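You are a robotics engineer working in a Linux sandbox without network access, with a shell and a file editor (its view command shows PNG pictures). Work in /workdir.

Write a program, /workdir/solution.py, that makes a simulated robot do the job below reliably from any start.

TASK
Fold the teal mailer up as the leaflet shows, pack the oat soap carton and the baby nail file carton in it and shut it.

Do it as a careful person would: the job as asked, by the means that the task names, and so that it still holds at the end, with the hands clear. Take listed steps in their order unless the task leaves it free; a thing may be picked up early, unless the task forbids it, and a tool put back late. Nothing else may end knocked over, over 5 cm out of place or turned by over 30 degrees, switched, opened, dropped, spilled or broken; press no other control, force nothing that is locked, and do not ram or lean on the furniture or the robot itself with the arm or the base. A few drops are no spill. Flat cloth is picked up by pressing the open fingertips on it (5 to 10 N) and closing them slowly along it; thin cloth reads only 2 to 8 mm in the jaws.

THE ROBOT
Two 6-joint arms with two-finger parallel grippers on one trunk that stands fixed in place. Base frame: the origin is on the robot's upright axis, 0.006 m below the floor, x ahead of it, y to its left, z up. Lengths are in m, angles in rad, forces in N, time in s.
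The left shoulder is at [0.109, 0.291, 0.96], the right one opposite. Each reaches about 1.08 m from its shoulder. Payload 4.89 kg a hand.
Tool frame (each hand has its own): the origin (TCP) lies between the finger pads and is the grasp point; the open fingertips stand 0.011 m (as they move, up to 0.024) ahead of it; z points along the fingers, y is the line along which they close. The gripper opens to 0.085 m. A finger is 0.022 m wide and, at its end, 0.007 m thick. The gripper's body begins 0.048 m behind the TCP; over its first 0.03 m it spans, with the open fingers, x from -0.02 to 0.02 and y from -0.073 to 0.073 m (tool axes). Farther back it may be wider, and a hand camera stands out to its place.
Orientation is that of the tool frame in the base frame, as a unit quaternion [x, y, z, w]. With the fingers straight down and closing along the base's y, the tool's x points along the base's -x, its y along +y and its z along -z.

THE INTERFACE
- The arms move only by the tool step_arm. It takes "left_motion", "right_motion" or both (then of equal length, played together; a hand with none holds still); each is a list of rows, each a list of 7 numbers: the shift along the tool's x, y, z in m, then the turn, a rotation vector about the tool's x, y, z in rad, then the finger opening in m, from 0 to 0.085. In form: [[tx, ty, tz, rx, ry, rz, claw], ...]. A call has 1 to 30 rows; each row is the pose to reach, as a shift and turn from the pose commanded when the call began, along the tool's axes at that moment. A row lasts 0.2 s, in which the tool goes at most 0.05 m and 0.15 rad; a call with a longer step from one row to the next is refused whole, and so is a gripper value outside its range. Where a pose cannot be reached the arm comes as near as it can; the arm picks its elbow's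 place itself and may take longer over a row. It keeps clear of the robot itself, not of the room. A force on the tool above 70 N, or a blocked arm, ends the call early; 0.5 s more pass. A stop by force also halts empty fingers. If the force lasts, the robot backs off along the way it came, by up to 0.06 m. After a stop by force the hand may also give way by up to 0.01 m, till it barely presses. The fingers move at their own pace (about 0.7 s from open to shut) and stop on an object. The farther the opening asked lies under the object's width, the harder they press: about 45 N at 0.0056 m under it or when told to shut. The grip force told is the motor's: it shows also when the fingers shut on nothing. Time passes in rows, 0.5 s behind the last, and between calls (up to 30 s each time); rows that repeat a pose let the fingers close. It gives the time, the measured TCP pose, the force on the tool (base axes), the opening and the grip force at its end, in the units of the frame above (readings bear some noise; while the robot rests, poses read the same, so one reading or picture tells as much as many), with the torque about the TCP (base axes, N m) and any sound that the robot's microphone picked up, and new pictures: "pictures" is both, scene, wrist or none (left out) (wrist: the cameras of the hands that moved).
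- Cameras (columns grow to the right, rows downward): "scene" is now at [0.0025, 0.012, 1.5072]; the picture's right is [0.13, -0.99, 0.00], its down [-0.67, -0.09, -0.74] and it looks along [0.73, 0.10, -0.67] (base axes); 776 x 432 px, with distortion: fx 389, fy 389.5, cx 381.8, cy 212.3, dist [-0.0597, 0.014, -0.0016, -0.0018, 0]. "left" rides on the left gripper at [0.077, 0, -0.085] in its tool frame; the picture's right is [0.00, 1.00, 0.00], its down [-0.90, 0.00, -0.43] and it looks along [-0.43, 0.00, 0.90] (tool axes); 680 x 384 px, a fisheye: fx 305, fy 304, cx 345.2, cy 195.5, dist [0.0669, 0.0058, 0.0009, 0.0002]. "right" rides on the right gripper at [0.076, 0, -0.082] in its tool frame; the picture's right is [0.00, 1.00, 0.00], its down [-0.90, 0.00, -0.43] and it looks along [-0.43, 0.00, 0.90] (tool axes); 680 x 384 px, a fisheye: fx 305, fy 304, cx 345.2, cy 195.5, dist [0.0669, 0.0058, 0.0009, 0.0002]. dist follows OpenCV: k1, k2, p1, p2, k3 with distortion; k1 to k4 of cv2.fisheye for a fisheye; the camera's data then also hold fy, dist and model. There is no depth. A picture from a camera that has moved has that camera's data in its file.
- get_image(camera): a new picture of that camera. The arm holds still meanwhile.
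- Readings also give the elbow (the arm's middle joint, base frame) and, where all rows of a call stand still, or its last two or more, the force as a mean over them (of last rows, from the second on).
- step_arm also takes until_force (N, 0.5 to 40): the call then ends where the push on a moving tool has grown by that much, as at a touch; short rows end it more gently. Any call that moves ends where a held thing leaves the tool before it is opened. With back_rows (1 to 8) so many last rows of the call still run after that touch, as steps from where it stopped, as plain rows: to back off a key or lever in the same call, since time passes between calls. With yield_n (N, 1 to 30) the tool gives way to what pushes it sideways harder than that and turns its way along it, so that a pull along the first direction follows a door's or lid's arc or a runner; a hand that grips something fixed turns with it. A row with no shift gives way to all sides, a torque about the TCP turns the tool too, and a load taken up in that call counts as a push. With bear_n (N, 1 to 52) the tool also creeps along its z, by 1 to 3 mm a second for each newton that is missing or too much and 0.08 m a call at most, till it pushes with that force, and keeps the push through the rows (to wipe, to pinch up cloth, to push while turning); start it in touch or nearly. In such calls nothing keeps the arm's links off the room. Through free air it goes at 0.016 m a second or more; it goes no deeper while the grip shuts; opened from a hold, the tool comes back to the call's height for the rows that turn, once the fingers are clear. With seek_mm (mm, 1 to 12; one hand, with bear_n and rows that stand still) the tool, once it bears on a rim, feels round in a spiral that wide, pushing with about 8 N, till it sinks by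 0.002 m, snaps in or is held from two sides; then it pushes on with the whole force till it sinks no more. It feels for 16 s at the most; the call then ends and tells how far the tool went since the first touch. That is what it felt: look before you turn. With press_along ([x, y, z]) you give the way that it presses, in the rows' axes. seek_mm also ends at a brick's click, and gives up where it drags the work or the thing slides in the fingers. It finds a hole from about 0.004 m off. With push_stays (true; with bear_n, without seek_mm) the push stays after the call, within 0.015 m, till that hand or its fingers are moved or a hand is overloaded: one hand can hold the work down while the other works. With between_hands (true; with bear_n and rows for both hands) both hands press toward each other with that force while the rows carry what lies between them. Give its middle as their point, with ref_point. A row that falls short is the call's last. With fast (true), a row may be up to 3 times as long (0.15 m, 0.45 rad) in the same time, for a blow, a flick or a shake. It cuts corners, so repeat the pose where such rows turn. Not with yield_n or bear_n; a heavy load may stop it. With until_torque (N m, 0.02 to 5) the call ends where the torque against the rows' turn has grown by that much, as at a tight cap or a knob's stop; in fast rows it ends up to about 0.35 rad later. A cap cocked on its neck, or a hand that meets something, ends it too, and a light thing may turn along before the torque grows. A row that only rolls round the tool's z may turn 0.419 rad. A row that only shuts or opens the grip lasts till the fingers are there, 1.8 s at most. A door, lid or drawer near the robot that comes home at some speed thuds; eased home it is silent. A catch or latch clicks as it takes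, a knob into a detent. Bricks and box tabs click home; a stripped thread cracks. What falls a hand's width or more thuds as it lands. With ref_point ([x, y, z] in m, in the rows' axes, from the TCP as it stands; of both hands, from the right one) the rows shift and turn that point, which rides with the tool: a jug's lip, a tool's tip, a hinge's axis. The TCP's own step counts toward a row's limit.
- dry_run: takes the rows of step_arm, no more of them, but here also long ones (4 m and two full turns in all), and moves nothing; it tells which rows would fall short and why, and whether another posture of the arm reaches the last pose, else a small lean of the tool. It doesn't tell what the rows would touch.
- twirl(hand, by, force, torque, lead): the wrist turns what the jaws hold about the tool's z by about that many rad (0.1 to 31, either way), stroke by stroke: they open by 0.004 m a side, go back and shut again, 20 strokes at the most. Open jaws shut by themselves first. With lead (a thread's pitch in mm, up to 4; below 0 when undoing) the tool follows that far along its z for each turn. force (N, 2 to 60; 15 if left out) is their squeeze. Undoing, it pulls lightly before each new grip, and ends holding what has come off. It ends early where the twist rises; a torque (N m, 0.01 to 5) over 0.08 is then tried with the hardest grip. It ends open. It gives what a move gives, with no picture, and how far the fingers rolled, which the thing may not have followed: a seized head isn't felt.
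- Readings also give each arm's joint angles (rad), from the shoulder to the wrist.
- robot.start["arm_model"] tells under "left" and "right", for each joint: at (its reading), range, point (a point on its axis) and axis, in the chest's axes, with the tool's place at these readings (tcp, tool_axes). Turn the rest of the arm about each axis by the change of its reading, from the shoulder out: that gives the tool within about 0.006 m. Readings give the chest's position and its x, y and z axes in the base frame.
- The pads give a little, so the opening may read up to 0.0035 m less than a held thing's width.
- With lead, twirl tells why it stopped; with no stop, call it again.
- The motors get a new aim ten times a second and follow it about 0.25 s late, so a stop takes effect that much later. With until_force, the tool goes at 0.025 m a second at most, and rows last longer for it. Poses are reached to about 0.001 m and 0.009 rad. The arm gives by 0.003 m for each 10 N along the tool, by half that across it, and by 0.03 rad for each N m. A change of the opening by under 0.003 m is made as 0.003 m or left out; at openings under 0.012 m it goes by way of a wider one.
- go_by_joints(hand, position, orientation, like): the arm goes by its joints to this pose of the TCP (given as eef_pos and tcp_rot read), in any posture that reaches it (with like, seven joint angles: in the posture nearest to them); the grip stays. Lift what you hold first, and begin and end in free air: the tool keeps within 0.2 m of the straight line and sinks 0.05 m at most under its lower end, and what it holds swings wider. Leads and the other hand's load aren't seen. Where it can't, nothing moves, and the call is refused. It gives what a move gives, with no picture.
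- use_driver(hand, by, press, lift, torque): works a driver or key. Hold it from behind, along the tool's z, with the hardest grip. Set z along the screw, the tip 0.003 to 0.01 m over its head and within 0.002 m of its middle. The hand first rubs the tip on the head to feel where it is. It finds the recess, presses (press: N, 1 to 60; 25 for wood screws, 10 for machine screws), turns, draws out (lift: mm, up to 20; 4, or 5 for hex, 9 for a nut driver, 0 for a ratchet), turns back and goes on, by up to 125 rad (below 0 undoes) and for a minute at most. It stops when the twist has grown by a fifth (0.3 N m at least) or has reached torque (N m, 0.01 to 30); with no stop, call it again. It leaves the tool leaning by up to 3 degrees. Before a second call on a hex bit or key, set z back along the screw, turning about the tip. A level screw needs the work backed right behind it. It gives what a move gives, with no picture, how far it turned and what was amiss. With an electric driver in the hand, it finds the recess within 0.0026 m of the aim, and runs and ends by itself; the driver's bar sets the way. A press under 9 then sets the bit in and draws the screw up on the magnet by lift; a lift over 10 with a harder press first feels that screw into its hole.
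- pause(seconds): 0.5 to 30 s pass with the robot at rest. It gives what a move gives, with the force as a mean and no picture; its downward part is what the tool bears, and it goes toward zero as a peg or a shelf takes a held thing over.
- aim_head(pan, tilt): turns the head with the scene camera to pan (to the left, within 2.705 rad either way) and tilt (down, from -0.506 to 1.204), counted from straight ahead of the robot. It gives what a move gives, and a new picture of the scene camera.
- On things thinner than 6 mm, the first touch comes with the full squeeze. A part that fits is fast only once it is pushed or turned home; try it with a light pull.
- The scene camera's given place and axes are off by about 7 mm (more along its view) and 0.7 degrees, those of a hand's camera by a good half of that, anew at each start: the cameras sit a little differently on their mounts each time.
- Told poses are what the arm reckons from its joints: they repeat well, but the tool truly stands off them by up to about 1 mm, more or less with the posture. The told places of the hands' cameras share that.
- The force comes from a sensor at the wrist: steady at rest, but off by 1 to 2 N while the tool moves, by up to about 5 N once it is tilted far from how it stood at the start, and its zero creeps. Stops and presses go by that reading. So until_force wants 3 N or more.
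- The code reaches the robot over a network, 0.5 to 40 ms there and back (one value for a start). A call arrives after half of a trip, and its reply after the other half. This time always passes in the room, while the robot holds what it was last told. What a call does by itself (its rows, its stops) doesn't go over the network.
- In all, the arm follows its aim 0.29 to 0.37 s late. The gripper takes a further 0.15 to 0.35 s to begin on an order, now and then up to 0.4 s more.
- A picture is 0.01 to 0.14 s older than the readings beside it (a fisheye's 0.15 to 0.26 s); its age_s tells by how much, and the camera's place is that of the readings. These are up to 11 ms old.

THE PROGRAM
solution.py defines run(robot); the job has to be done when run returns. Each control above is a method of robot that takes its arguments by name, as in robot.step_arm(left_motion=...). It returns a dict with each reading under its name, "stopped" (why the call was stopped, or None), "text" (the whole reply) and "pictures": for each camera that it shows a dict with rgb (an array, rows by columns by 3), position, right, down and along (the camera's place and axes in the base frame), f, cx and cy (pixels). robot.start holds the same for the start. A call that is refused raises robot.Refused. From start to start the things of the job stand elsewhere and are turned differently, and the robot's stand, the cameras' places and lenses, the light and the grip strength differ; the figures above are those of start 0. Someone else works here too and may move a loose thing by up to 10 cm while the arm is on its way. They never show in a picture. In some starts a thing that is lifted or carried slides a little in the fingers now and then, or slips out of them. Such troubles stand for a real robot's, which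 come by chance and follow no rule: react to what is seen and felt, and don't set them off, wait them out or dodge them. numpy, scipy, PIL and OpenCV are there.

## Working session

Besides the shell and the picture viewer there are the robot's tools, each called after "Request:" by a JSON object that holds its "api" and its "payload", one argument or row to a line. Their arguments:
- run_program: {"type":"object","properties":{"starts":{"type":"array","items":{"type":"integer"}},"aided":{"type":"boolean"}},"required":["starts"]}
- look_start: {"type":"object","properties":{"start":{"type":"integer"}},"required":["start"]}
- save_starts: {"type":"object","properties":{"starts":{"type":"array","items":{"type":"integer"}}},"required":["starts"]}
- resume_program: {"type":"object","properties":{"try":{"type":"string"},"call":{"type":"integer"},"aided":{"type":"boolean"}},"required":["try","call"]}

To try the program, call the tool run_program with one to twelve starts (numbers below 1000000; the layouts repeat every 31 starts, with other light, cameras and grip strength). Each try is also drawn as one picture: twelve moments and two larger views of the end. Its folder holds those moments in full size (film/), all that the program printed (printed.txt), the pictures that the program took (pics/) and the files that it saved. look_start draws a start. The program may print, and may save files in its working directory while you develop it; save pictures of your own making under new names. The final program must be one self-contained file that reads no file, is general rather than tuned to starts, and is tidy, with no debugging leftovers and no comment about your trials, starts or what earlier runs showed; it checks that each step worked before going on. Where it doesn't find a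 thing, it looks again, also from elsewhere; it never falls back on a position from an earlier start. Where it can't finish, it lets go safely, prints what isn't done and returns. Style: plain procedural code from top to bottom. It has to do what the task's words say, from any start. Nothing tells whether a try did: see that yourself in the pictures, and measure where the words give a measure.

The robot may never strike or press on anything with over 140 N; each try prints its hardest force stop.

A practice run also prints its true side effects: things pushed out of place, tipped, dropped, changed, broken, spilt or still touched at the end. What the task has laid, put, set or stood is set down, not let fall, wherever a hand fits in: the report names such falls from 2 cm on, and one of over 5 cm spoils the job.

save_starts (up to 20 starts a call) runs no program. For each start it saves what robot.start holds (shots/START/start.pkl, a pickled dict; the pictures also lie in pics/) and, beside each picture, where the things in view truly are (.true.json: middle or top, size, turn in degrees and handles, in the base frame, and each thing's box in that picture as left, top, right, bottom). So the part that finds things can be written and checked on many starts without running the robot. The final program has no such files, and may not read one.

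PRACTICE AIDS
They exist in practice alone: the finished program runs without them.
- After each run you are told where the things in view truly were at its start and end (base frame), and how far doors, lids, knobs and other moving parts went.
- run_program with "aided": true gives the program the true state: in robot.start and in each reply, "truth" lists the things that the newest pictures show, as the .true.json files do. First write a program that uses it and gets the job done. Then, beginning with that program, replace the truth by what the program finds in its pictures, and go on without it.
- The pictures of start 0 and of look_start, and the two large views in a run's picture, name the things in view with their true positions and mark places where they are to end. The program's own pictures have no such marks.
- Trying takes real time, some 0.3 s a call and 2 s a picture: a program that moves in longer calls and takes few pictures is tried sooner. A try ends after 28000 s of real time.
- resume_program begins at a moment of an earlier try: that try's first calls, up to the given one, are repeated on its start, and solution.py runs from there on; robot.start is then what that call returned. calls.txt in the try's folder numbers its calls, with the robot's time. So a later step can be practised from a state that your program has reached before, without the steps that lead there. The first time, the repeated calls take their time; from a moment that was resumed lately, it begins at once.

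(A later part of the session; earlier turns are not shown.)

```bash
cd /workdir && cat src/30_fit.py src/35_cartons.py
```

```text
# ---------------------------------------------------------------- finding the mailer in pictures

def agreement(views, state):
    """How many rays show teal where this state has the mailer, and how many should but don't."""
    panels, shown, missing = folded(state), 0, 0
    for view in views:
        eye, axes = camera_pose(view, state)
        ways = view['rays'] @ axes
        near = np.linalg.norm(np.cross(ways, to_room([0, 50, 50], state) - eye), axis=1) < 270
        face, depth = cast(panels, eye, ways[near])
        hit = face >= 0
        teal = view['ray_teal'][near][hit][unhidden(view['screens'], eye, ways[near][hit], depth[hit])]
        shown, missing = shown + teal.sum(), missing + (~teal).sum()
    return shown, missing


def score(views, **changes):
    return np.subtract(*agreement(views, {**known, **changes}))


def covers(views):
    shown, missing = agreement(views, known)
    return missing < .12 * shown


def climb(merit, state, steps, halvings, least_gain=0):
    """Steps the named measures of the state, in ever smaller steps, for as long as its merit grows."""
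    best = merit(state)
    for scale in .5 ** np.arange(halvings):
        before = None
        while before != best:
            before = best
            for key, step in steps.items():
                for value in state[key] + np.array([1, -1]) * step * scale:
                    found = merit({**state, key: value})
                    if found > best + least_gain:
                        best, state[key] = found, value
                        break
    return best


def search(views, steps, halvings=3):
    climb(lambda state: score(views, **state), known, steps, halvings, 1)


def on_panels(panels, owners, spots):
    axes, origins = (np.array([panel[i] for panel in panels])[owners] for i in (0, 1))
    return np.einsum('nij,nj->ni', axes, spots) + origins


def edge_matches(view, panels, span):
    """Pairs spots on the rims of the teal faces with the place, within span pixels, where the teal ends."""
    eye, camera = camera_pose(view)
    rim = []
    for index, (axes, origin, outline) in enumerate(panels):
        facing = np.sign(axes[:, 2] @ (eye - origin))
        for a, b in zip(outline, np.roll(outline, -1, 0)):
            count, way = int(np.linalg.norm(b - a) / 4), unit(b - a) * facing
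            rim += [(index, *a + (b - a) * (i + 1) / (count + 1), facing * CARD / 2, *way, 0) for i in range(count)]
    rim = np.array(rim)
    owners, spots = rim[:, 0].astype(int), rim[:, 1:4]
    points = on_panels(panels, owners, spots)
    pixels = project(view, points)
    normals = unit(project(view, on_panels(panels, owners, spots + rim[:, 4:])) - pixels + 1e-9) @ [[0, 1], [-1, 0]]
    keep = in_picture(view, pixels, span + 4) & (unit(points - eye) @ camera[2] > .4)
    keep &= unhidden(view['screens'], eye, unit(points - eye), np.linalg.norm(points - eye, axis=1))
    if keep.any():
        inside, outside = (cast(panels, eye, camera_rays(view, (pixels + k * normals)[keep]) @ camera)[0]
                           for k in (-3, 2))
        keep[keep] = (inside == owners[keep]) & (outside < 0)
    owners, spots, pixels, normals = owners[keep], spots[keep], pixels[keep], normals[keep]
    offsets = np.arange(-span - 2, span + 2.1, .25)
    line = pixels[:, None] + offsets[:, None] * normals[:, None]
    teal = ndimage.gaussian_filter1d(sample(view['teal'], line), 2.5, axis=1)
    ends = (np.roll(sample(view['mask'], line), 8, 1) > .5) & (np.roll(teal, -8, 1) < .5 * np.roll(teal, 8, 1))
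    drop = (np.roll(teal, 1, 1) - np.roll(teal, -1, 1)) * ends * (abs(offsets) <= span)
    peaks = drop * (drop >= np.roll(drop, 1, 1)) * (drop >= np.roll(drop, -1, 1)) / (1 + (offsets / span) ** 2)
    found = peaks.max(1) > 1
    seen = pixels + offsets[peaks.argmax(1), None] * normals
    return owners[found], spots[found], seen[found], normals[found], len(found)


def refine(views, spreads, spans=(14, 9, 5, 3, 3)):
    """Fits the named measures, each known to about its spread, to the edges. Gives the share of edges that fit."""
    keys, spread = list(spreads), np.array(list(spreads.values()))
    prior = np.array([known.setdefault(key, 0.) for key in keys])
    for span in spans:
        matches = [edge_matches(view, folded(known), span) for view in views]

        def misses(state):
            panels = folded(state)
            return np.concatenate([((project(view, on_panels(panels, owners, spots), state) - seen) * normals).sum(1)
                                   for view, (owners, spots, seen, normals, _) in zip(views, matches)])

        miss, values = misses(known), np.array([known[key] for key in keys])
        slopes = np.array([(misses({**known, key: known[key] + .01}) - miss) / .01 for key in keys]).T
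        change = np.zeros(len(keys))
        for width in np.geomspace(span, max(.7, span / 5), 5):
            weighted = slopes.T / (1 + ((miss + slopes @ change) / width) ** 2) ** 2 / 4
            change = -np.linalg.solve(weighted @ slopes + np.diag(spread ** -2.),
                                      weighted @ miss + (values - prior) / spread ** 2)
        known.update(zip(keys, values + change))
    return (abs(misses(known)) < 2).sum() / max(30, sum(match[4] for match in matches))


def find_blank(view):
    """Fits the flat blank to the teal patches, largest first; a patch's size gives a first height of the table."""
    eye, axes = camera_pose(view)
    parts = [cv2.moments(np.float32(panel[3])) for panel in pattern(known).values()]
    area, moment = (sum(part[key] for part in parts) for key in ('m00', 'm01'))
    contours = cv2.findContours(np.uint8(view['mask']), cv2.RETR_EXTERNAL, cv2.CHAIN_APPROX_NONE)[0]
    for contour in sorted(contours, key=cv2.contourArea, reverse=True)[:8]:
        ways = camera_rays(view, contour) @ axes
        if cv2.contourArea(contour) < 2000 or ways[:, 2].max() > -.2:
            continue
        patch = cv2.moments(np.float32(ways[:, :2] / -ways[:, 2:]))
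        middle = eye + np.sqrt(area / patch['m00'] ** 3) * np.array([patch['m10'], patch['m01'], -patch['m00']])
        guesses = [dict(zip('xyz', middle - turn('z', yaw).apply([0, moment / area, 0])), yaw=yaw)
                   for yaw in range(-270, 90, 15)]
        known.update(max(guesses, key=lambda guess: score([view], **guess)))
        search([view], dict(x=16, y=16, z=16, yaw=6))
        if score([view]) > 200 and refine([view], dict(x=50, y=50, z=50, yaw=10)) > .7:
            return True
    return False


def top_view(view, x, y, z):
    """The picture's colours, as logarithms, at these places on a level plane; NaN where they can't be seen."""
    points = np.stack([x, y, np.full(x.shape, z)], -1)
    pixels = project(view, points)
    colours = np.log(8 + np.stack([sample(np.float32(view['rgb'][..., i]), pixels) for i in range(3)], -1))
    teal = sample(cv2.dilate(view['mask'], np.ones((5, 5))), pixels) > 0
    return np.where((in_picture(view, pixels) & ~teal)[..., None], colours, np.nan)


def find_table_edge(view):
    """The near edge of the table's top as (a point on it, the way into the table), or None."""
    inward, sideways = np.meshgrid(np.arange(-380., -30, 2), np.arange(-400., 401, 12), indexing='ij')
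    lines = []
    for heading in np.arange(-40, 40.1, .5):
        c, s = cosd(heading), sind(heading)
        red = top_view(view, known['x'] + c * inward - s * sideways, known['y'] + s * inward + c * sideways, known['z'])[..., 0]
        rise = np.clip(np.roll(red, -2, 0) - np.roll(red, 2, 0), -.3, .3)[2:-2]
        rise = np.nansum(rise, 1) / np.maximum(np.isfinite(rise).sum(1), 20)
        lines.append(((np.maximum(rise, 0) ** 3).sum(), heading, red))
    _, heading, red = max(lines, key=lambda line: line[0])
    level = np.exp(np.ma.median(np.ma.masked_invalid(red), axis=1).filled(0))
    rise = np.gradient(level)
    foot = np.argmax(ndimage.uniform_filter1d(rise, 15)[8:-8]) + 8
    peaks = [i for i in range(foot - 7, min(foot + 14, len(rise) - 1))
             if rise[i - 1] <= rise[i] >= rise[i + 1] and rise[i] > .3 * rise[foot - 7:foot + 8].max()]
    if not peaks:
        return None
    way = np.array([cosd(heading), sind(heading)])
    return np.array([known['x'], known['y']]) + way * inward[peaks[-1], 0], way


def find_tray(view, edge):
    """The corners of the white tray, an oblong that is bluer than the wood all round it, or None."""
    x, y = np.meshgrid(np.arange(350., 1300, 4), np.arange(-900., 900, 4), indexing='ij')
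    colours = top_view(view, x, y, known['z'] + 5)
    blue = colours[..., 2] - colours[..., :2].mean(-1)
    inward = (x - edge[0][0]) * edge[1][0] + (y - edge[0][1]) * edge[1][1]
    wood = (inward > 0) & (np.hypot(x - known['x'], y - known['y']) < 400)
    light = colours[..., 2] > np.nanmedian(colours[..., 2][wood]) - .3
    blue = np.float32(np.where(light & (inward > 0), np.clip(blue - np.nanmedian(blue[wood]), -.05, .3), 0))
    i, j = 4 * np.mgrid[-40:41, -40:41]
    trays = []
    for angle in range(0, 180, 5):
        u, v = i * cosd(angle) + j * sind(angle), j * cosd(angle) - i * sind(angle)
        steps = []
        for out, along, half in ((u - 105, v, 70), (-u - 105, v, 70), (v - 70, u, 105), (-v - 70, u, 105)):
            inner, outer = ((abs(out + offset) < 9) & (abs(along) < half) for offset in (12, -15))
            steps.append(cv2.filter2D(blue, -1, inner / inner.sum() - outer / outer.sum()))
        contrast = (np.min(steps, 0) * np.mean(np.maximum(steps, 0), 0)) * (inward > 60) * (inward < 520)
        best = np.unravel_index(contrast.argmax(), x.shape)
        trays.append((contrast[best], (x[best], y[best]), angle))
    contrast, middle, angle = max(trays)
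    return cv2.boxPoints((middle, (215, 145), angle)) if contrast > .04 ** 2 else None


# ---------------------------------------------------------------- finding the cartons in pictures

def carton_tint(view, name):
    """How strongly each pixel shows this carton's colour: yellow for the soap, pink for the nail files."""
    red, green, blue = np.moveaxis(np.log(cv2.GaussianBlur(np.float32(view['rgb']), (0, 0), .8) + 30), -1, 0)
    return np.maximum(green - blue - abs(red - green) if name == SOAP else red + 1.5 * blue - 2.5 * green, -.3)


def carton_corners(carton):
    return cv2.boxPoints(((carton['x'], carton['y']), (carton['wide'], carton['long']), carton['yaw']))


def rim_contrast(view, tint, carton):
    """Spots all round the carton's outline as the camera would see it, and how much the tint drops at each."""
    eye, corners, top = camera_pose(view)[0], carton_corners(carton), carton['z'] + carton['high']
    feet = eye[:2] + (corners - eye[:2]) * (eye[2] - top) / (eye[2] - carton['z'])
    hull = cv2.convexHull(np.float32(np.r_[corners, feet]))[:, 0]
    sides = np.roll(hull, -1, 0) - hull
    lengths = np.r_[0, np.cumsum(np.linalg.norm(sides, axis=1))]
    share, side = np.modf(np.interp(np.arange(.005, 1, .01) * lengths[-1], lengths, range(len(lengths))))
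    sides = sides[side.astype(int)]
    spots = np.c_[hull[side.astype(int)] + share[:, None] * sides, top + 0 * share]
    out = unit(np.c_[sides[:, 1], -sides[:, 0], 0 * share]) * 1.5 * np.linalg.norm(spots.mean(0) - eye) / view['f']
    return spots, np.subtract(*sample(tint, project(view, np.array([spots - out, spots + out]))))


def fit_carton(view, tint, carton, steps):
    """Fits the named measures to the tint's edges. Gives the contrast that most of the outline has."""
    usual = dict(carton)

    def oddness(guess):
        return sum((guess[key] / usual[key] - 1) ** 2 for key in ('wide', 'long'))

    climb(lambda guess: np.arcsinh(rim_contrast(view, tint, guess)[1] / .05).mean() - oddness(guess), carton, steps, 5)
    spots, contrast = rim_contrast(view, tint, carton)
    eye = camera_pose(view)[0]
    seen = unhidden(view['arms'], eye, unit(spots - eye), np.linalg.norm(spots - eye, axis=1))
    return np.percentile(contrast[seen], 25) if seen.mean() > .25 and oddness(carton) < .05 else 0


def find_carton(view, name):
    """The carton's place, turn and size, from the patch of its colour that has its shape; None if there is none."""
    eye, axes = camera_pose(view)
    tint, size, guesses = carton_tint(view, name), USUAL_SIZE[name], []
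    foot = known['z'] + CARD
    ground = cv2.convexHull(np.float32([*known['tray'], [known['x'], known['y']]]))
    for level in np.arange(-.15, .8, .03):
        patches = np.uint8(cv2.GaussianBlur(tint, (0, 0), 1) > level)
        for contour in cv2.findContours(patches, cv2.RETR_LIST, cv2.CHAIN_APPROX_SIMPLE)[0]:
            if cv2.contourArea(contour, True) > -60:
                continue
            ways = camera_rays(view, contour) @ axes
            outline = np.float32(eye[:2] + ways[:, :2] / ways[:, 2:] * (foot + .75 * size['high'] - eye[2]))
            (x, y), (a, b), yaw = cv2.minAreaRect(outline)
            if (ways[:, 2].max() < 0 and .5 < cv2.contourArea(outline) / size['wide'] / size['long'] < 2
                    and max(a, b) < 130 and cv2.pointPolygonTest(ground, (x, y), True) > -160):
                guesses += [dict(size, x=x, y=y, z=foot, yaw=yaw + more) for more in (0, 90)]
    guesses.sort(key=lambda guess: -rim_contrast(view, tint, guess)[1].mean())
    fits = [fit_carton(view, tint, guess, dict(x=4, y=4, yaw=6, wide=4, long=4)) for guess in guesses[:4]]
    return guesses[np.argmax(fits)] if fits and max(fits) > .02 else None
```

```bash
cd /workdir && cat src/40_motion.py src/50_place.py
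```

```text
# ---------------------------------------------------------------- moving the hands

def pointing(z, x):
    """The tool's orientation with its fingers along z and its camera toward x."""
    z = unit(z)
    x = unit(x - z * np.dot(x, z))
    return Rotation.from_matrix(np.c_[x, np.cross(z, x), z])


DOWN = pointing(-UP, [0, -1, 0])


def finger_end(gap):
    """How far the finger ends stand ahead of the TCP."""
    return 24 - .935 * (57.2 - np.sqrt(57.2 ** 2 - (gap / 2 - 5.1) ** 2))


def measured(hand):
    return (1000 * np.array(arm.now[f'{hand}_eef_pos']), Rotation.from_quat(arm.now[f'{hand}_tcp_rot']),
            float(np.clip(1000 * arm.now[f'{hand}_finger_gap'], 0, 85)))


def shoulder(hand):
    return 1000 * (np.array(arm.now['chest position']) + arm.model[hand]['point'][0])


def wrist_points(hand, tcp, tool):
    """Where the three joints of the wrist are for this pose of the tool, from the hand inward."""
    along = tool.apply(UP)
    outer = tcp - 242 * along
    x, y, _ = outer - shoulder(hand)
    heading = np.arctan2(y, x) - SIDE[hand] * np.arcsin(min(1, 127 / np.hypot(x, y)))
    across = np.array([-np.sin(heading), np.cos(heading), 0])
    middle = outer - 100 * unit(np.cross(along, across))
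    return outer, middle, middle - SIDE[hand] * 127 * across


def spare_reach(hand, target):
    """How much farther the arm could stretch at this pose."""
    return 817 - np.linalg.norm(wrist_points(hand, *target[:2])[2] - shoulder(hand))


def pose(point, tool, gap=0, at=(0, 0, 0), state=known):
    """The target that puts a spot on the hand (at, from between the finger ends) on a point of the mailer's frame."""
    tool = turn('z', state['yaw']) * tool
    return to_room(point, state) - tool.apply(at + UP * finger_end(gap)), tool, gap


def lean_for_reach(hand, point, tool, axis):
    """The least lean, outward (axis y) or to the front (axis x), with which the hand gets to a point."""
    leans = [turn(axis, angle * (SIDE[hand] if axis == 'y' else 1)) for angle in range(0, 25, 4)]
    return next((lean for lean in leans if spare_reach(hand, pose(point, lean * tool)) > 10), leans[-1])


def shifted(hand, by, gap=None):
    tcp, tool, old_gap = arm.aim[hand]
    return tcp + turn('z', known['yaw']).apply(by), tool, old_gap if gap is None else gap


def where(hand, at=(0, 0, 0)):
    tcp, tool, gap = measured(hand)
    return to_mailer(tcp + tool.apply(at + UP * finger_end(gap)))


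def force(hand):
    return turn('z', -known['yaw']).apply(arm.now.get(f'{hand}_mean force', arm.now[f'{hand}_force']))


def between(a, b, share):
    """A target on the way from a to b; the finger ends go straight."""
    tool = a[1] * Rotation.from_rotvec((a[1].inv() * b[1]).as_rotvec() * share)
    start, end = (target[0] + target[1].apply(24 * UP) for target in (a, b))
    return start + (end - start) * share - tool.apply(24 * UP), tool, b[2]


def rows_through(stops, step):
    """Cuts the way through the stops, each {hand: target}, into rows of at most step."""
    rows, last = [], arm.aim
    for stop in stops:
        count = max(max(np.linalg.norm(target[0] - last[hand][0]) / step, (last[hand][1].inv() * target[1]).magnitude() / .14)
                    for hand, target in stop.items())
        rows += [{hand: between(last[hand], target, share) for hand, target in stop.items()}
                 for share in np.linspace(0, 1, int(count) + 2)[1:]]
        last = stop
    return rows


def move_hands(paths, step=42, wait=0, carrying=False, **options):
    """Takes the hands through their lists of targets, then rests for wait rows. Gives why it stopped, or None."""
    stops = [{hand: path[min(i, len(path) - 1)] for hand, path in paths.items()}
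             for i in range(max(map(len, paths.values())) + wait)]
    left_over = []
    while left_over.count(len(stops)) < 2:
        left_over.append(len(stops))
        stops = rows_through(stops, step)
        motions = {f'{hand}_motion': [] for hand in paths}
        for row in stops[:30]:
            for hand, (tcp, tool, gap) in row.items():
                back = arm.aim[hand][1].inv()
                motions[f'{hand}_motion'].append(
                    np.r_[back.apply(tcp - arm.aim[hand][0]) / 1000, (back * tool).as_rotvec(), gap / 1000].tolist())
        arm.now = arm.robot.step_arm(**motions, **options)
        text, stopped = arm.now['text'], arm.now['stopped']
        arm.heard += ' '.join(re.findall('heard:.*', text))
        row = re.search(r'stopped in row (\d+)', text) or re.search(r'out of reach[^(]*?(\d+) \(', text)
        done = min(int(row[1]) if row else 30, len(stops))
        for hand, target in stops[done - 1].items():
            strayed = stopped or 'bear_n' in options or f'{hand} hand out of reach' in text
            arm.aim[hand] = (*measured(hand)[:2], target[2]) if strayed else target
        # Card that merely springs off a finger is told as a held thing leaving it.
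        if stopped and (carrying or 'left the tool' not in text):
            return text
        stops = stops[max(0, done - 2) if stopped else done:]
        if not stops:
            return None
    return arm.now['text']


def move(hand, *targets, **options):
    stopped = move_hands({hand: targets}, **options)
    if stopped and 'until_force' not in options and not options.get('carrying'):
        raise Trouble(f'the {hand} hand was stopped on its way')
    return stopped


def travel(paths):
    """Moves through free air, lets the hands come to rest and takes up any drift of their aim."""
    for _ in range(2):
        if move_hands(paths, wait=2):
            raise Trouble('a hand was stopped on its way')
        astray = [hand for hand in paths if np.linalg.norm(measured(hand)[0] - paths[hand][-1][0]) > 2.5]
        for hand in paths:
            arm.aim[hand] = (*between(arm.aim[hand], measured(hand), 1 if hand in astray else .4)[:2], arm.aim[hand][2])
        paths = {hand: paths[hand][-1:] for hand in astray}
        if not paths:
            return


def touch_down(paths, push=4):
    if not move_hands(paths, step=5, until_force=push):
        raise Trouble('the fingers felt nothing under them')


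def hold_down(hand, spot, tool, gap, push):
    """Presses the mailer's floor on the table with spread finger ends, and keeps pressing."""
    travel({hand: [pose([*spot, 110], tool, gap), pose([*spot, 18], tool, gap)]})
    touch_down({hand: [pose([*spot, -8], tool, gap)]})
    down = arm.aim[hand][1].inv().apply(-UP).tolist()
    move(hand, arm.aim[hand], wait=7, bear_n=push, push_stays=True, press_along=down)
    if force(hand)[2] < push / 2:
        raise Trouble(f'the {hand} hand does not bear on the mailer')


def rest_pose(hand, aside=200):
    """Beside the mailer, with all of it in the hand camera's view."""
    return pose([SIDE[hand] * aside, -.4 * aside, 180], turn('z', SIDE[hand] * 15) * turn('y', SIDE[hand] * 30) * DOWN, 84)


def lift_off(hand):
    """A hand that has pressed on something aims deeper than it stands; a short lift puts that right."""
    travel({hand: [shifted(hand, UP * (45 - min(25, where(hand)[2])))]})


def withdraw(*hands):
    """Lifts the hands straight off their work and takes them to their rest poses."""
    for hand in hands:
        if where(hand)[2] < 100:
            lift_off(hand)
    travel({hand: [shifted(hand, UP * max(0, 120 - where(hand)[2])), rest_pose(hand)] for hand in hands})


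def take_views(*cameras):
    return [make_view(camera, arm.robot.get_image(camera=camera)['pictures'][camera]) for camera in cameras]


def track(cameras, *hinges):
    """Measures anew where the mailer lies and how its hinges stand; the named ones may have moved far. Gives the views."""
    views = take_views(*cameras)
    steps = dict(dict.fromkeys(hinges, 12), x=4, y=4, yaw=2)
    search(views, steps, 2)
    if not covers(views):
        views += take_views(*{'scene', LEFT, RIGHT}.difference(cameras))
        guesses = [dict(x=known['x'] + x, y=known['y'] + y, yaw=known['yaw'] + yaw)
                   for x in range(-105, 106, 35) for y in range(-105, 106, 35) for yaw in (-25, 0, 25)]
        known.update(max(guesses, key=lambda guess: score(views, **guess)))
        search(views, dict(steps, x=16, y=16, yaw=8), 4)
        if not covers(views):
            raise Trouble('the mailer does not look as it should')
    loose = {hinge: 6 for hinge in HINGES if known[hinge] and hinge not in known['locked']}
    refine(views, dict(loose, **dict.fromkeys(hinges, 15), x=10, y=10, yaw=5))
    return views


# ---------------------------------------------------------------- laying the blank ready

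def begin(robot):
    arm.robot, arm.now, arm.model = robot, robot.start, robot.start['arm_model']
    arm.aim = {hand: measured(hand) for hand in (LEFT, RIGHT)}
    known.clear()
    known.update(dict.fromkeys(HINGES, 0.), wide=93.3, deep=56.5, high=63., locked=[], packed=[])


def survey():
    """With the arms out of the way, finds the blank, the table's near edge and the tray."""
    height = max(arm.robot.start[f'{hand}_eef_pos'][2] for hand in (LEFT, RIGHT)) * 1000
    travel({hand: [(np.array([450, -s * 560, height]), turn('z', -90) * DOWN, 84)] for s, hand in HAND.items()})
    pan, tilt = arm.now['head pan, tilt']
    for more_pan, more_tilt in ((0, 0), (-.3, .1), (.3, .1), (-.7, 0), (.7, 0), (0, -.2)):
        if more_pan or more_tilt:
            arm.robot.aim_head(pan=pan + more_pan, tilt=min(1.2, tilt + more_tilt))
        view, = take_views('scene')
        if find_blank(view):
            known['edge'] = find_table_edge(view)
            known['tray'] = find_tray(view, known['edge']) if known['edge'] else None
            if known['tray'] is not None:
                return view
    raise Trouble('the flat mailer, the table edge and the tray were not all found')


def tray_clearance(outline, state):
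    return -max(cv2.pointPolygonTest(known['tray'], point[:2].tolist(), True) for point in to_room(outline, state))


def along_edge(sideways, inward, skew=0):
    """A place for the mailer: so far to the left of where it is, so far in from the table's edge, and square to it."""
    point, way = known['edge']
    here = np.array([known['x'], known['y']])
    x, y = here + way * (inward - (here - point) @ way) + sideways * np.array([-way[1], way[0]])
    return dict(x=x, y=y, z=known['z'], yaw=np.degrees(np.arctan2(way[1], way[0])) - 90 + skew)


def best_place(outline, work, inwards):
    """The nearest place, clear of the tray, where the hands reach these (hand, point, tool) of the work to come."""
    places = []
    for sideways in range(-220, 201, 10):
        for inward in inwards:
            for skew in (-8, -4, 0, 4, 8):
                place = along_edge(sideways, inward, skew)
                spare = min(spare_reach(hand, pose(point, tool, state=place)) for hand, point, tool in work)
                places.append((min(spare, 90) - abs(sideways) / 10 - abs(skew) + inward / 5, place))
    for _, place in sorted(places, key=lambda entry: -entry[0]):
        if tray_clearance(outline, place) > 15:
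            return place
    raise Trouble('there is no room for the mailer beside the tray')


def places_between(*stops):
    places = []
    for a, b in zip(stops, stops[1:]):
        count = int(max(np.hypot(b['x'] - a['x'], b['y'] - a['y']) / 12, abs(b['yaw'] - a['yaw']) / 4))
        places += [{key: a[key] + (b[key] - a[key]) * share for key in ('x', 'y', 'z', 'yaw')}
                   for share in np.linspace(0, 1, count + 2)[1:]]
    return places


def measure_blank(scene, views):
    """Fits the blank's place and size, and how the cameras sit, to all these views. Tells whether they agree."""
    search(views[:2], dict(x=8, y=8, z=8, yaw=2))
    spreads = dict(x=30, y=30, z=30, yaw=5)
    for camera in (LEFT, RIGHT, 'scene'):
        spreads.update(zip(mount_keys(camera), (8, 8, 20, .8, .8, .8) if camera == 'scene' else (4, 4, 6, .5, .5, .5)))
    refine(views + [scene], spreads, (20, 14, 9, 5))
    if refine(views + [scene], dict(spreads, **dict.fromkeys(('wide', 'deep', 'high'), len(views) / 4)), (5, 3, 3)) < .7:
        return False
    known['edge'] = find_table_edge(scene) or known['edge']
    tray = find_tray(scene, known['edge'])
    known['tray'] = known['tray'] if tray is None else tray
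    return covers([scene])


def in_corner(stance, clear, z, place=known, gap=44):
    """A pad, so far clear of the card, in the inside corner between a side wall and an ear at this end."""
    s, end, heading, lean = stance
    point = [s * (known['wide'] + 50 + 11 * sind(heading) + clear), end * (known['deep'] + 2 + 11 * cosd(heading) + clear), z]
    return pose(point, turn('z', s * end * heading) * turn('y', s * lean) * DOWN, gap, (0, -s * gap / 2, 0), place)


def corner_cost(stance):
    s, _, heading, lean = stance
    spare = min(spare_reach(HAND[s], in_corner(stance, 12, z)) for z in (0, 130))
    return 10 * max(0, 15 - spare) + lean + heading / 6


def slide_blank(scene):
    """Cages the blank between two fingers, set in opposite inside corners of it, and slides it to its best place."""
    w, d, h = known['wide'], known['deep'], known['high']
    outline = [[*point, 0] for panel in pattern(known).values() for point in panel[3]]
    outline += [[w + 2 * h + 30, y, 0] for y in (-25, 0, 25)]
    work = [(LEFT, [-w, 2 * d + h + 10, 30], turn('y', -8) * DOWN), (LEFT, [-45, 18, 100], DOWN), (RIGHT, [w, 0, 100], DOWN)]
    cages = [{hand: min(((s, s * end, heading, lean) for heading in (0, 45, 90) for lean in range(8, 45, 4)), key=corner_cost)
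              for s, hand in HAND.items()} for end in (-1, 1)]
    cage = min(cages, key=lambda cage: sum(map(corner_cost, cage.values()))).items()
    travel({hand: [in_corner((*stance[:3], max(22, stance[3])), 12, 125, gap=84)] for hand, stance in cage})
    if not measure_blank(scene, take_views(LEFT, RIGHT)):
        return None
    goal = best_place(outline, work, [d + 38])
    ways = [places_between(known, goal)]
    for sideways in (0, 40, 80, 120):
        stop = along_edge(sideways, d + 45)
        ways.append(places_between(known, dict(stop, yaw=known['yaw']), dict(stop, yaw=goal['yaw']), goal))
    way = max(ways, key=lambda way: min(12, *(tray_clearance(outline, place) for place in way[len(way) // 8:])))
    travel({hand: [in_corner(stance, 12, 20)] for hand, stance in cage})
    touch_down({hand: [in_corner(stance, 12, -20)] for hand, stance in cage})
    table = min(where(hand, (0, -s * 22, 0))[2] for s, hand in HAND.items()) - .3
    travel({hand: [in_corner(stance, 0, table, place) for place in [known, *way, goal, goal]]
            + [in_corner(stance, 8, z, goal) for z in (table + 3, 120)] for hand, stance in cage})
    return goal


def lay_blank_ready():
    """Brings the blank to where both arms reach it, with its front wall standing out over the table's edge."""
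    scene = survey()
    for _ in range(4):
        goal = slide_blank(scene)
        scene = survey()
        if not goal or np.hypot(goal['x'] - known['x'], goal['y'] - known['y']) > 25:
            continue
        views = []
        for (x, y, z), heading, lean in (
                ((130, -20, 190), 0, 8), ((170, 30, 160), 90, 12), ((170, -40, 110), 45, 15), ((200, -80, 180), 15, 30)):
            travel({hand: [pose([s * x, y, z], turn('y', s * lean) * turn('z', s * heading) * DOWN, 84)]
                    for s, hand in HAND.items()})
            views += take_views(LEFT, RIGHT)
        if measure_blank(scene, views) and abs(goal['yaw'] - known['yaw']) < 5:
            point, way = known['edge']
            if abs(([known['x'], known['y']] - point) @ way - known['deep'] - 38) < 9:
                return
    raise Trouble('the blank did not slide to where it can be folded')
```

```bash
cd /workdir && cat src/60_fold.py
```

```text
# ---------------------------------------------------------------- folding the walls

def hold_floor(hand):
    """Holds the floor down from this hand's side, clear of the other side's wall."""
    s = SIDE[hand]
    hold_down(hand, [s * 40, 0], turn('y', s * 17) * pointing(-UP, [s, 0, 0]), 30, 38)


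def pad_under(s, hinge, a, r, lean, gap=44):
    """The outer pad's end under a flap on this side, which stands at the angle a, r from a point on its hinge."""
    point = np.add(hinge, [r * cosd(a) + 1.5 * sind(a), 0, 1.5 + r * sind(a) - 1.5 * cosd(a)]) * [s, 1, 1]
    return pose(point, turn('y', s * lean) * DOWN, gap, (0, -s * gap / 2, 0))


def get_under_flap(s, hinge, length, name):
    """Lifts a flat flap by the pad's friction on its cut edge until its crease keeps it ajar, then slips the pad under it."""
    hand = HAND[s]
    for push in (11, 14, 17, 20, None):
        if known[name] > 9:
            break
        if not push:
            raise Trouble(f'the {name} flap could not be lifted')
        tcp, tool, gap = pad_under(s, hinge, 0, length + 8, 8)
        travel({hand: [(tcp + z * UP, tool, gap) for z in (40, 9)]})
        touch_down({hand: [(tcp - 10 * UP, tool, gap)]})
        pivot, idle, r = hinge + where(hand, (0, -s * gap / 2, 0)) * UP, force(hand), length - 3.5
        for angles in ((0,), (0,), (0, .7, 1.4, 2.2, 3, 4.5, 6.5, 9), (12, 15, 18, 21), (25, 29, 33), (39, 45, 51)):
            move(hand, *[pad_under(s, pivot, a, r - a / 20, 8 + a / 4) for a in angles], step=42 if any(angles) else 3)
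            felt = (force(hand) - idle) @ [s * cosd(angles[-1]), 0, sind(angles[-1])]
            r -= np.clip((push - felt) / 3, -3, 3.5)
            if felt < 2 and any(angles):
                break
        move(hand, *[arm.aim[hand]] * 10, pad_under(s, pivot, angles[-1], length + 15, 20))
        travel({hand: [pad_under(s, pivot, 35, length + 45, 30)]})
        known[name] = 18 if felt >= 2 else 1
        track([hand, 'scene'], name)
    travel({hand: [pad_under(s, hinge, 30, length + 40, 45), pad_under(s, hinge, 3, length + 15, 45)]})
    move(hand, pad_under(s, hinge, 4, length - 14, 45), step=12)


def fold_back_wall():
    """Swings the lid, and the back wall with it, over by the left wing, so far that the wall's crease stays."""
    w, d, h = known['wide'], known['deep'], known['high']
    peak, tilt, wing = 136, 72, 60

    def carry(wall, lid, gap=0, depth=22):
        spot = [11.6 - w - depth * cosd(wing), 66.5, depth * sind(wing)]
        point = [0, d, 1.5] + turn('x', wall).apply([0, h, 0]) + turn('x', lid).apply(spot)
        return pose(point, turn('x', lid) * turn('y', wing - 90) * DOWN, gap)

    hold_down(RIGHT, [45, -30], turn('z', 35) * turn('x', 30) * DOWN, 60, 45)
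    track([LEFT, 'scene'])
    hinge = [w - 11.6, d + h + 66.5, 0]
    get_under_flap(-1, hinge, 54.8, 'left wing')
    move(LEFT, *[pad_under(-1, hinge, a, r, 45) for a, r in ((20, 39), (35, 35), (45, 22))],
         *[pad_under(-1, hinge, wing, 22, 90 - wing, gap) for gap in (44, 36, 28, 20, 12)], carry(0, 0), step=12, wait=4)
    if not 1 < measured(LEFT)[2] < 6:
        raise Trouble('the left wing could not be pinched')
    move(LEFT, *[carry(a, tilt * sind(a * 90 / peak)) for a in np.linspace(0, peak, 21)], wait=20)
    move(LEFT, *[carry(*angles) for angles in np.linspace((peak, tilt), (80, 55), 9)], *[carry(80, 55, 50, 26)] * 2)
    travel({LEFT: [carry(80, 55, 50, 85), rest_pose(LEFT)]})
    withdraw(RIGHT)
    known.update({'back': 66, 'lid': -25, 'left wing': 30})
    track(CAMERAS, 'back', 'lid', 'left wing')


def fold_front_wall():
    """Pushes the front wall up and over, from under the table's edge, while the left hand holds the floor."""
    d, h = known['deep'], known['high']

    def under(a, r):
        point = [65, -d - r * cosd(a) - 1.5 * sind(a), 1.5 + r * sind(a) - 1.5 * cosd(a)]
        return pose(point, turn('x', 45) * DOWN, 0, (-11, 0, 0))

    travel({RIGHT: [under(35, h + 70), under(-8, h + 30), under(-14, h - 4)]})
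    move(RIGHT, under(0, h - 6), under(12, h - 10), *[under(a, h - 15) for a in np.linspace(24, 134, 16)], wait=20)
    travel({RIGHT: [under(a, h - 13) for a in range(120, 50, -15)] + [under(50, h + 50), rest_pose(RIGHT)]})
    known['front'] = 74
    track(CAMERAS, 'front')


def fold_ear(s, wall):
    """Bends an ear of the front or back wall far inward, so that it springs back to about square."""
    hand, end, tool = HAND[s], 1 if wall == 'back' else -1, turn('y', s * 45) * DOWN
    w, d, raised = known['wide'], known['deep'], turn('x', end * known[wall])

    def against(a, clear=0):
        normal = raised.apply([s * sind(a), 0, -cosd(a)])
        point = [s * (w - 3.3), end * d, 1.5] + raised.apply([s * 40 * cosd(a), end * 32, 40 * sind(a)])
        spot = np.clip(3 * tool.inv().apply(normal), -1, 1) * [-11, -7, 0]
        return pose(point + (1.5 + clear) * normal, tool, 0, spot)

    tcp, *rest = against(0, 10)
    travel({hand: [(tcp + turn('z', known['yaw']).apply(by), *rest) for by in ([s * 40, 0, 60], [s * 40, 0, 10], [0, 0, 0])]})
    move(hand, *[against(a) for a in np.linspace(0, 145, 16)], wait=20)
    travel({hand: [against(a) for a in np.linspace(145, 70, 6)] + [pose([s * (w + 70), 0, 75], tool, 60)]})
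    known[f'{hand} {wall} ear'] = 82
    track(CAMERAS, wall, f'{hand} {wall} ear')


def fold_until(hinge, least, fold, *arguments):
    for _ in range(3):
        fold(*arguments)
        if known[hinge] > least:
            return
    raise Trouble(f'the {hinge} crease did not stay folded')


def fold_walls_and_ears():
    fold_until('back', 40, fold_back_wall)
    hold_down(LEFT, [-45, 18], DOWN, 40, 38)
    track([RIGHT, 'scene'])
    fold_until('front', 45, fold_front_wall)
    for wall in ('front', 'back'):
        fold_until(f'right {wall} ear', 60, fold_ear, 1, wall)
    withdraw(LEFT, RIGHT)
    hold_floor(RIGHT)
    track([LEFT, 'scene'])
    for wall in ('front', 'back'):
        fold_until(f'left {wall} ear', 60, fold_ear, -1, wall)


def raise_side(s):
    """Creases the outer side wall by standing it up together with the flap that hangs on it."""
    hand, w, h = HAND[s], known['wide'], known['high']
    get_under_flap(s, [w + h + 3.7, 0, 0], h + 1.5, f'{hand} inner')
    stages = np.linspace((6, h + 52, 45), (92, h + 40, 10), 12)
    move(hand, *[pad_under(s, [w, 0, 0], *stage) for stage in stages], wait=12)
    travel({hand: [pad_under(s, [w, 0, 0], *stage) for stage in (
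        (75, h + 44, 15), (55, h + 48, 25), (55, h + 105, 25), (40, h + 110, 25))]})
    known.update({f'{hand} outer': 36, f'{hand} inner': 20})
    track([hand, 'scene'], f'{hand} outer', f'{hand} inner')


def square_walls(push):
    """Presses on the right ears and draws them together, which stands the front and back wall upright."""
    tool, x, h = pointing(-UP, [1, 0, 0]), known['wide'] + 2.2, known['high']
    tool = lean_for_reach(RIGHT, [x, 0, h + 30], tool, 'y') * tool

    def ridge(gap):
        return np.sqrt((h + 3) ** 2 - (52 - gap / 2) ** 2)

    lift_off(RIGHT)
    travel({RIGHT: [shifted(RIGHT, 45 * UP), pose([x, 0, h + 30], tool, 84), pose([x, 0, h + 13], tool, 84)]})
    idle = force(RIGHT)
    touch_down({RIGHT: [pose([x, 0, h - 12], tool, 84)]})
    y, z = 0, where(RIGHT)[2] - push / 3.3 - ridge(84)
    for gap in range(78, 29, -6):
        move(RIGHT, shifted(RIGHT, 0 * UP, gap), pose([x, y, z + ridge(gap)], tool, gap), wait=2)
        felt = force(RIGHT) - idle
        y, z = y + np.clip(felt[1] / 8, -1, 1), z + np.clip((felt[2] - push) / 5, -1.5, 1.5)


def on_inner(outer, inner, r):
    """The spot (|X|, Z) on an inner wall, r from its hinge; the outer and the inner wall stand at these angles to the table."""
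    length = known['high'] + 6.5
    return np.array([known['wide'] + length * cosd(outer) + r * cosd(inner) + 1.5 * sind(inner),
                     1.5 + length * sind(outer) + r * sind(inner) - 1.5 * cosd(inner)])


def upper_pad(s, spot, lean, gap):
    return pose([s * spot[0], 0, spot[1]], turn('y', s * lean) * DOWN, gap, (0, s * gap / 2, 0))


def roll_inner_wall(s, stages):
    """One finger rolls the inner wall over the ears while the other backs the outer wall. Tells if it went freely."""
    hand, idle = HAND[s], force(HAND[s])[2]
    for inner, r, below in stages:
        spot = on_inner(90, inner, r)
        across = spot - [known['wide'] + 2.7, known['high'] - below]
        move(hand, upper_pad(s, spot, np.degrees(np.arctan2(across[1], -across[0])), np.hypot(*across)), step=5, wait=1)
        if force(hand)[2] - idle > 14:
            return False
    return True


def roll_side(s):
    """Rolls a side until its double wall stands between the pads. The first side needs the walls held upright."""
    hand = HAND[s]
    over = [(135, 46, 7), (150, 44, 13), (165, 42, 20), (180, 40, 21), (190, 39, 22)]
    down = [(200, 39, 23), (210, 38, 25), (220, 38, 27), (230, 38, 29), (240, 38, 30), (250, 38, 30)]
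    for attempt in range(3):
        if not known['locked']:
            square_walls(11 + 3 * attempt)
        if not attempt:
            travel({hand: [upper_pad(s, on_inner(8, a, r), 46, 14) for a, r in ((45, 115), (20, 85), (24, 48))]})
            move(hand, *[upper_pad(s, on_inner(a, a + 28, 48), 54, min(60, 1.5 * a)) for a in range(16, 89, 8)], step=15)
        if roll_inner_wall(s, down if attempt else over + down):
            break
        roll_inner_wall(s, down[2::-2] + over[-1:])
    else:
        raise Trouble(f'the {hand} inner wall jammed')
    tool = lean_for_reach(hand, [s * known['wide'], 0, 32], DOWN, 'x') * DOWN
    move(hand, pose([s * (known['wide'] - 3.5), 0, 32], tool, 9), wait=4)
    if not known['locked']:
        lift_off(RIGHT)
        hold_floor(RIGHT)
    move(hand, pose([s * (known['wide'] - 4.3), 0, 32], tool, 15), wait=2)


def seat_side(s):
    """The pads keep the tabs over their slots while the palm presses the ridge down. Tells whether they clicked."""
    hand, x, top = HAND[s], s * (known['wide'] - 3.5), known['high'] - 41

    def astride(depth, gap):
        return pose([x, 36, top - depth], turn('x', 38) * DOWN, gap)

    arm.heard, gap = '', 8.5
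    move(hand, astride(-6, 15), *[astride(0, 15)] * 2, *[astride(0, gap)] * 4, step=10)
    x = where(hand)[0]
    for depth in range(12, 50, 4):
        push = np.linalg.norm(force(hand))
        gap = 12.5 if push > 40 else gap
        stopped = move_hands({hand: [astride(depth + 7 * (push > 62), gap)]}, step=6, wait=3 * int(push > 40))
        if stopped or push > 62 or arm.heard.count('click') > 1:
            break
    move_hands({hand: [astride(0, gap)]}, wait=1)
    return 'click' in arm.heard


def fold_side(s):
    hand = HAND[s]
    fold_until(f'{hand} outer', 18, raise_side, s)
    roll_side(s)
    if not any(seat_side(s) for _ in range(3)):
        raise Trouble(f'the {hand} tabs did not click')
    move(hand, *[shifted(hand, 0 * UP, 30)] * 3, shifted(hand, [0, -36, 70], 30))
    withdraw(LEFT, RIGHT)
    known['locked'] += [f'{hand} {part}' for part in ('outer', 'top', 'inner', 'front ear', 'back ear')]
    known.update(dict.fromkeys(known['locked'], 90), front=88, back=88)
    track(CAMERAS, 'lid', 'left wing')


def fold_sides():
    fold_side(-1)
    hold_floor(LEFT)
    track([RIGHT, 'scene'])
    fold_side(1)
```

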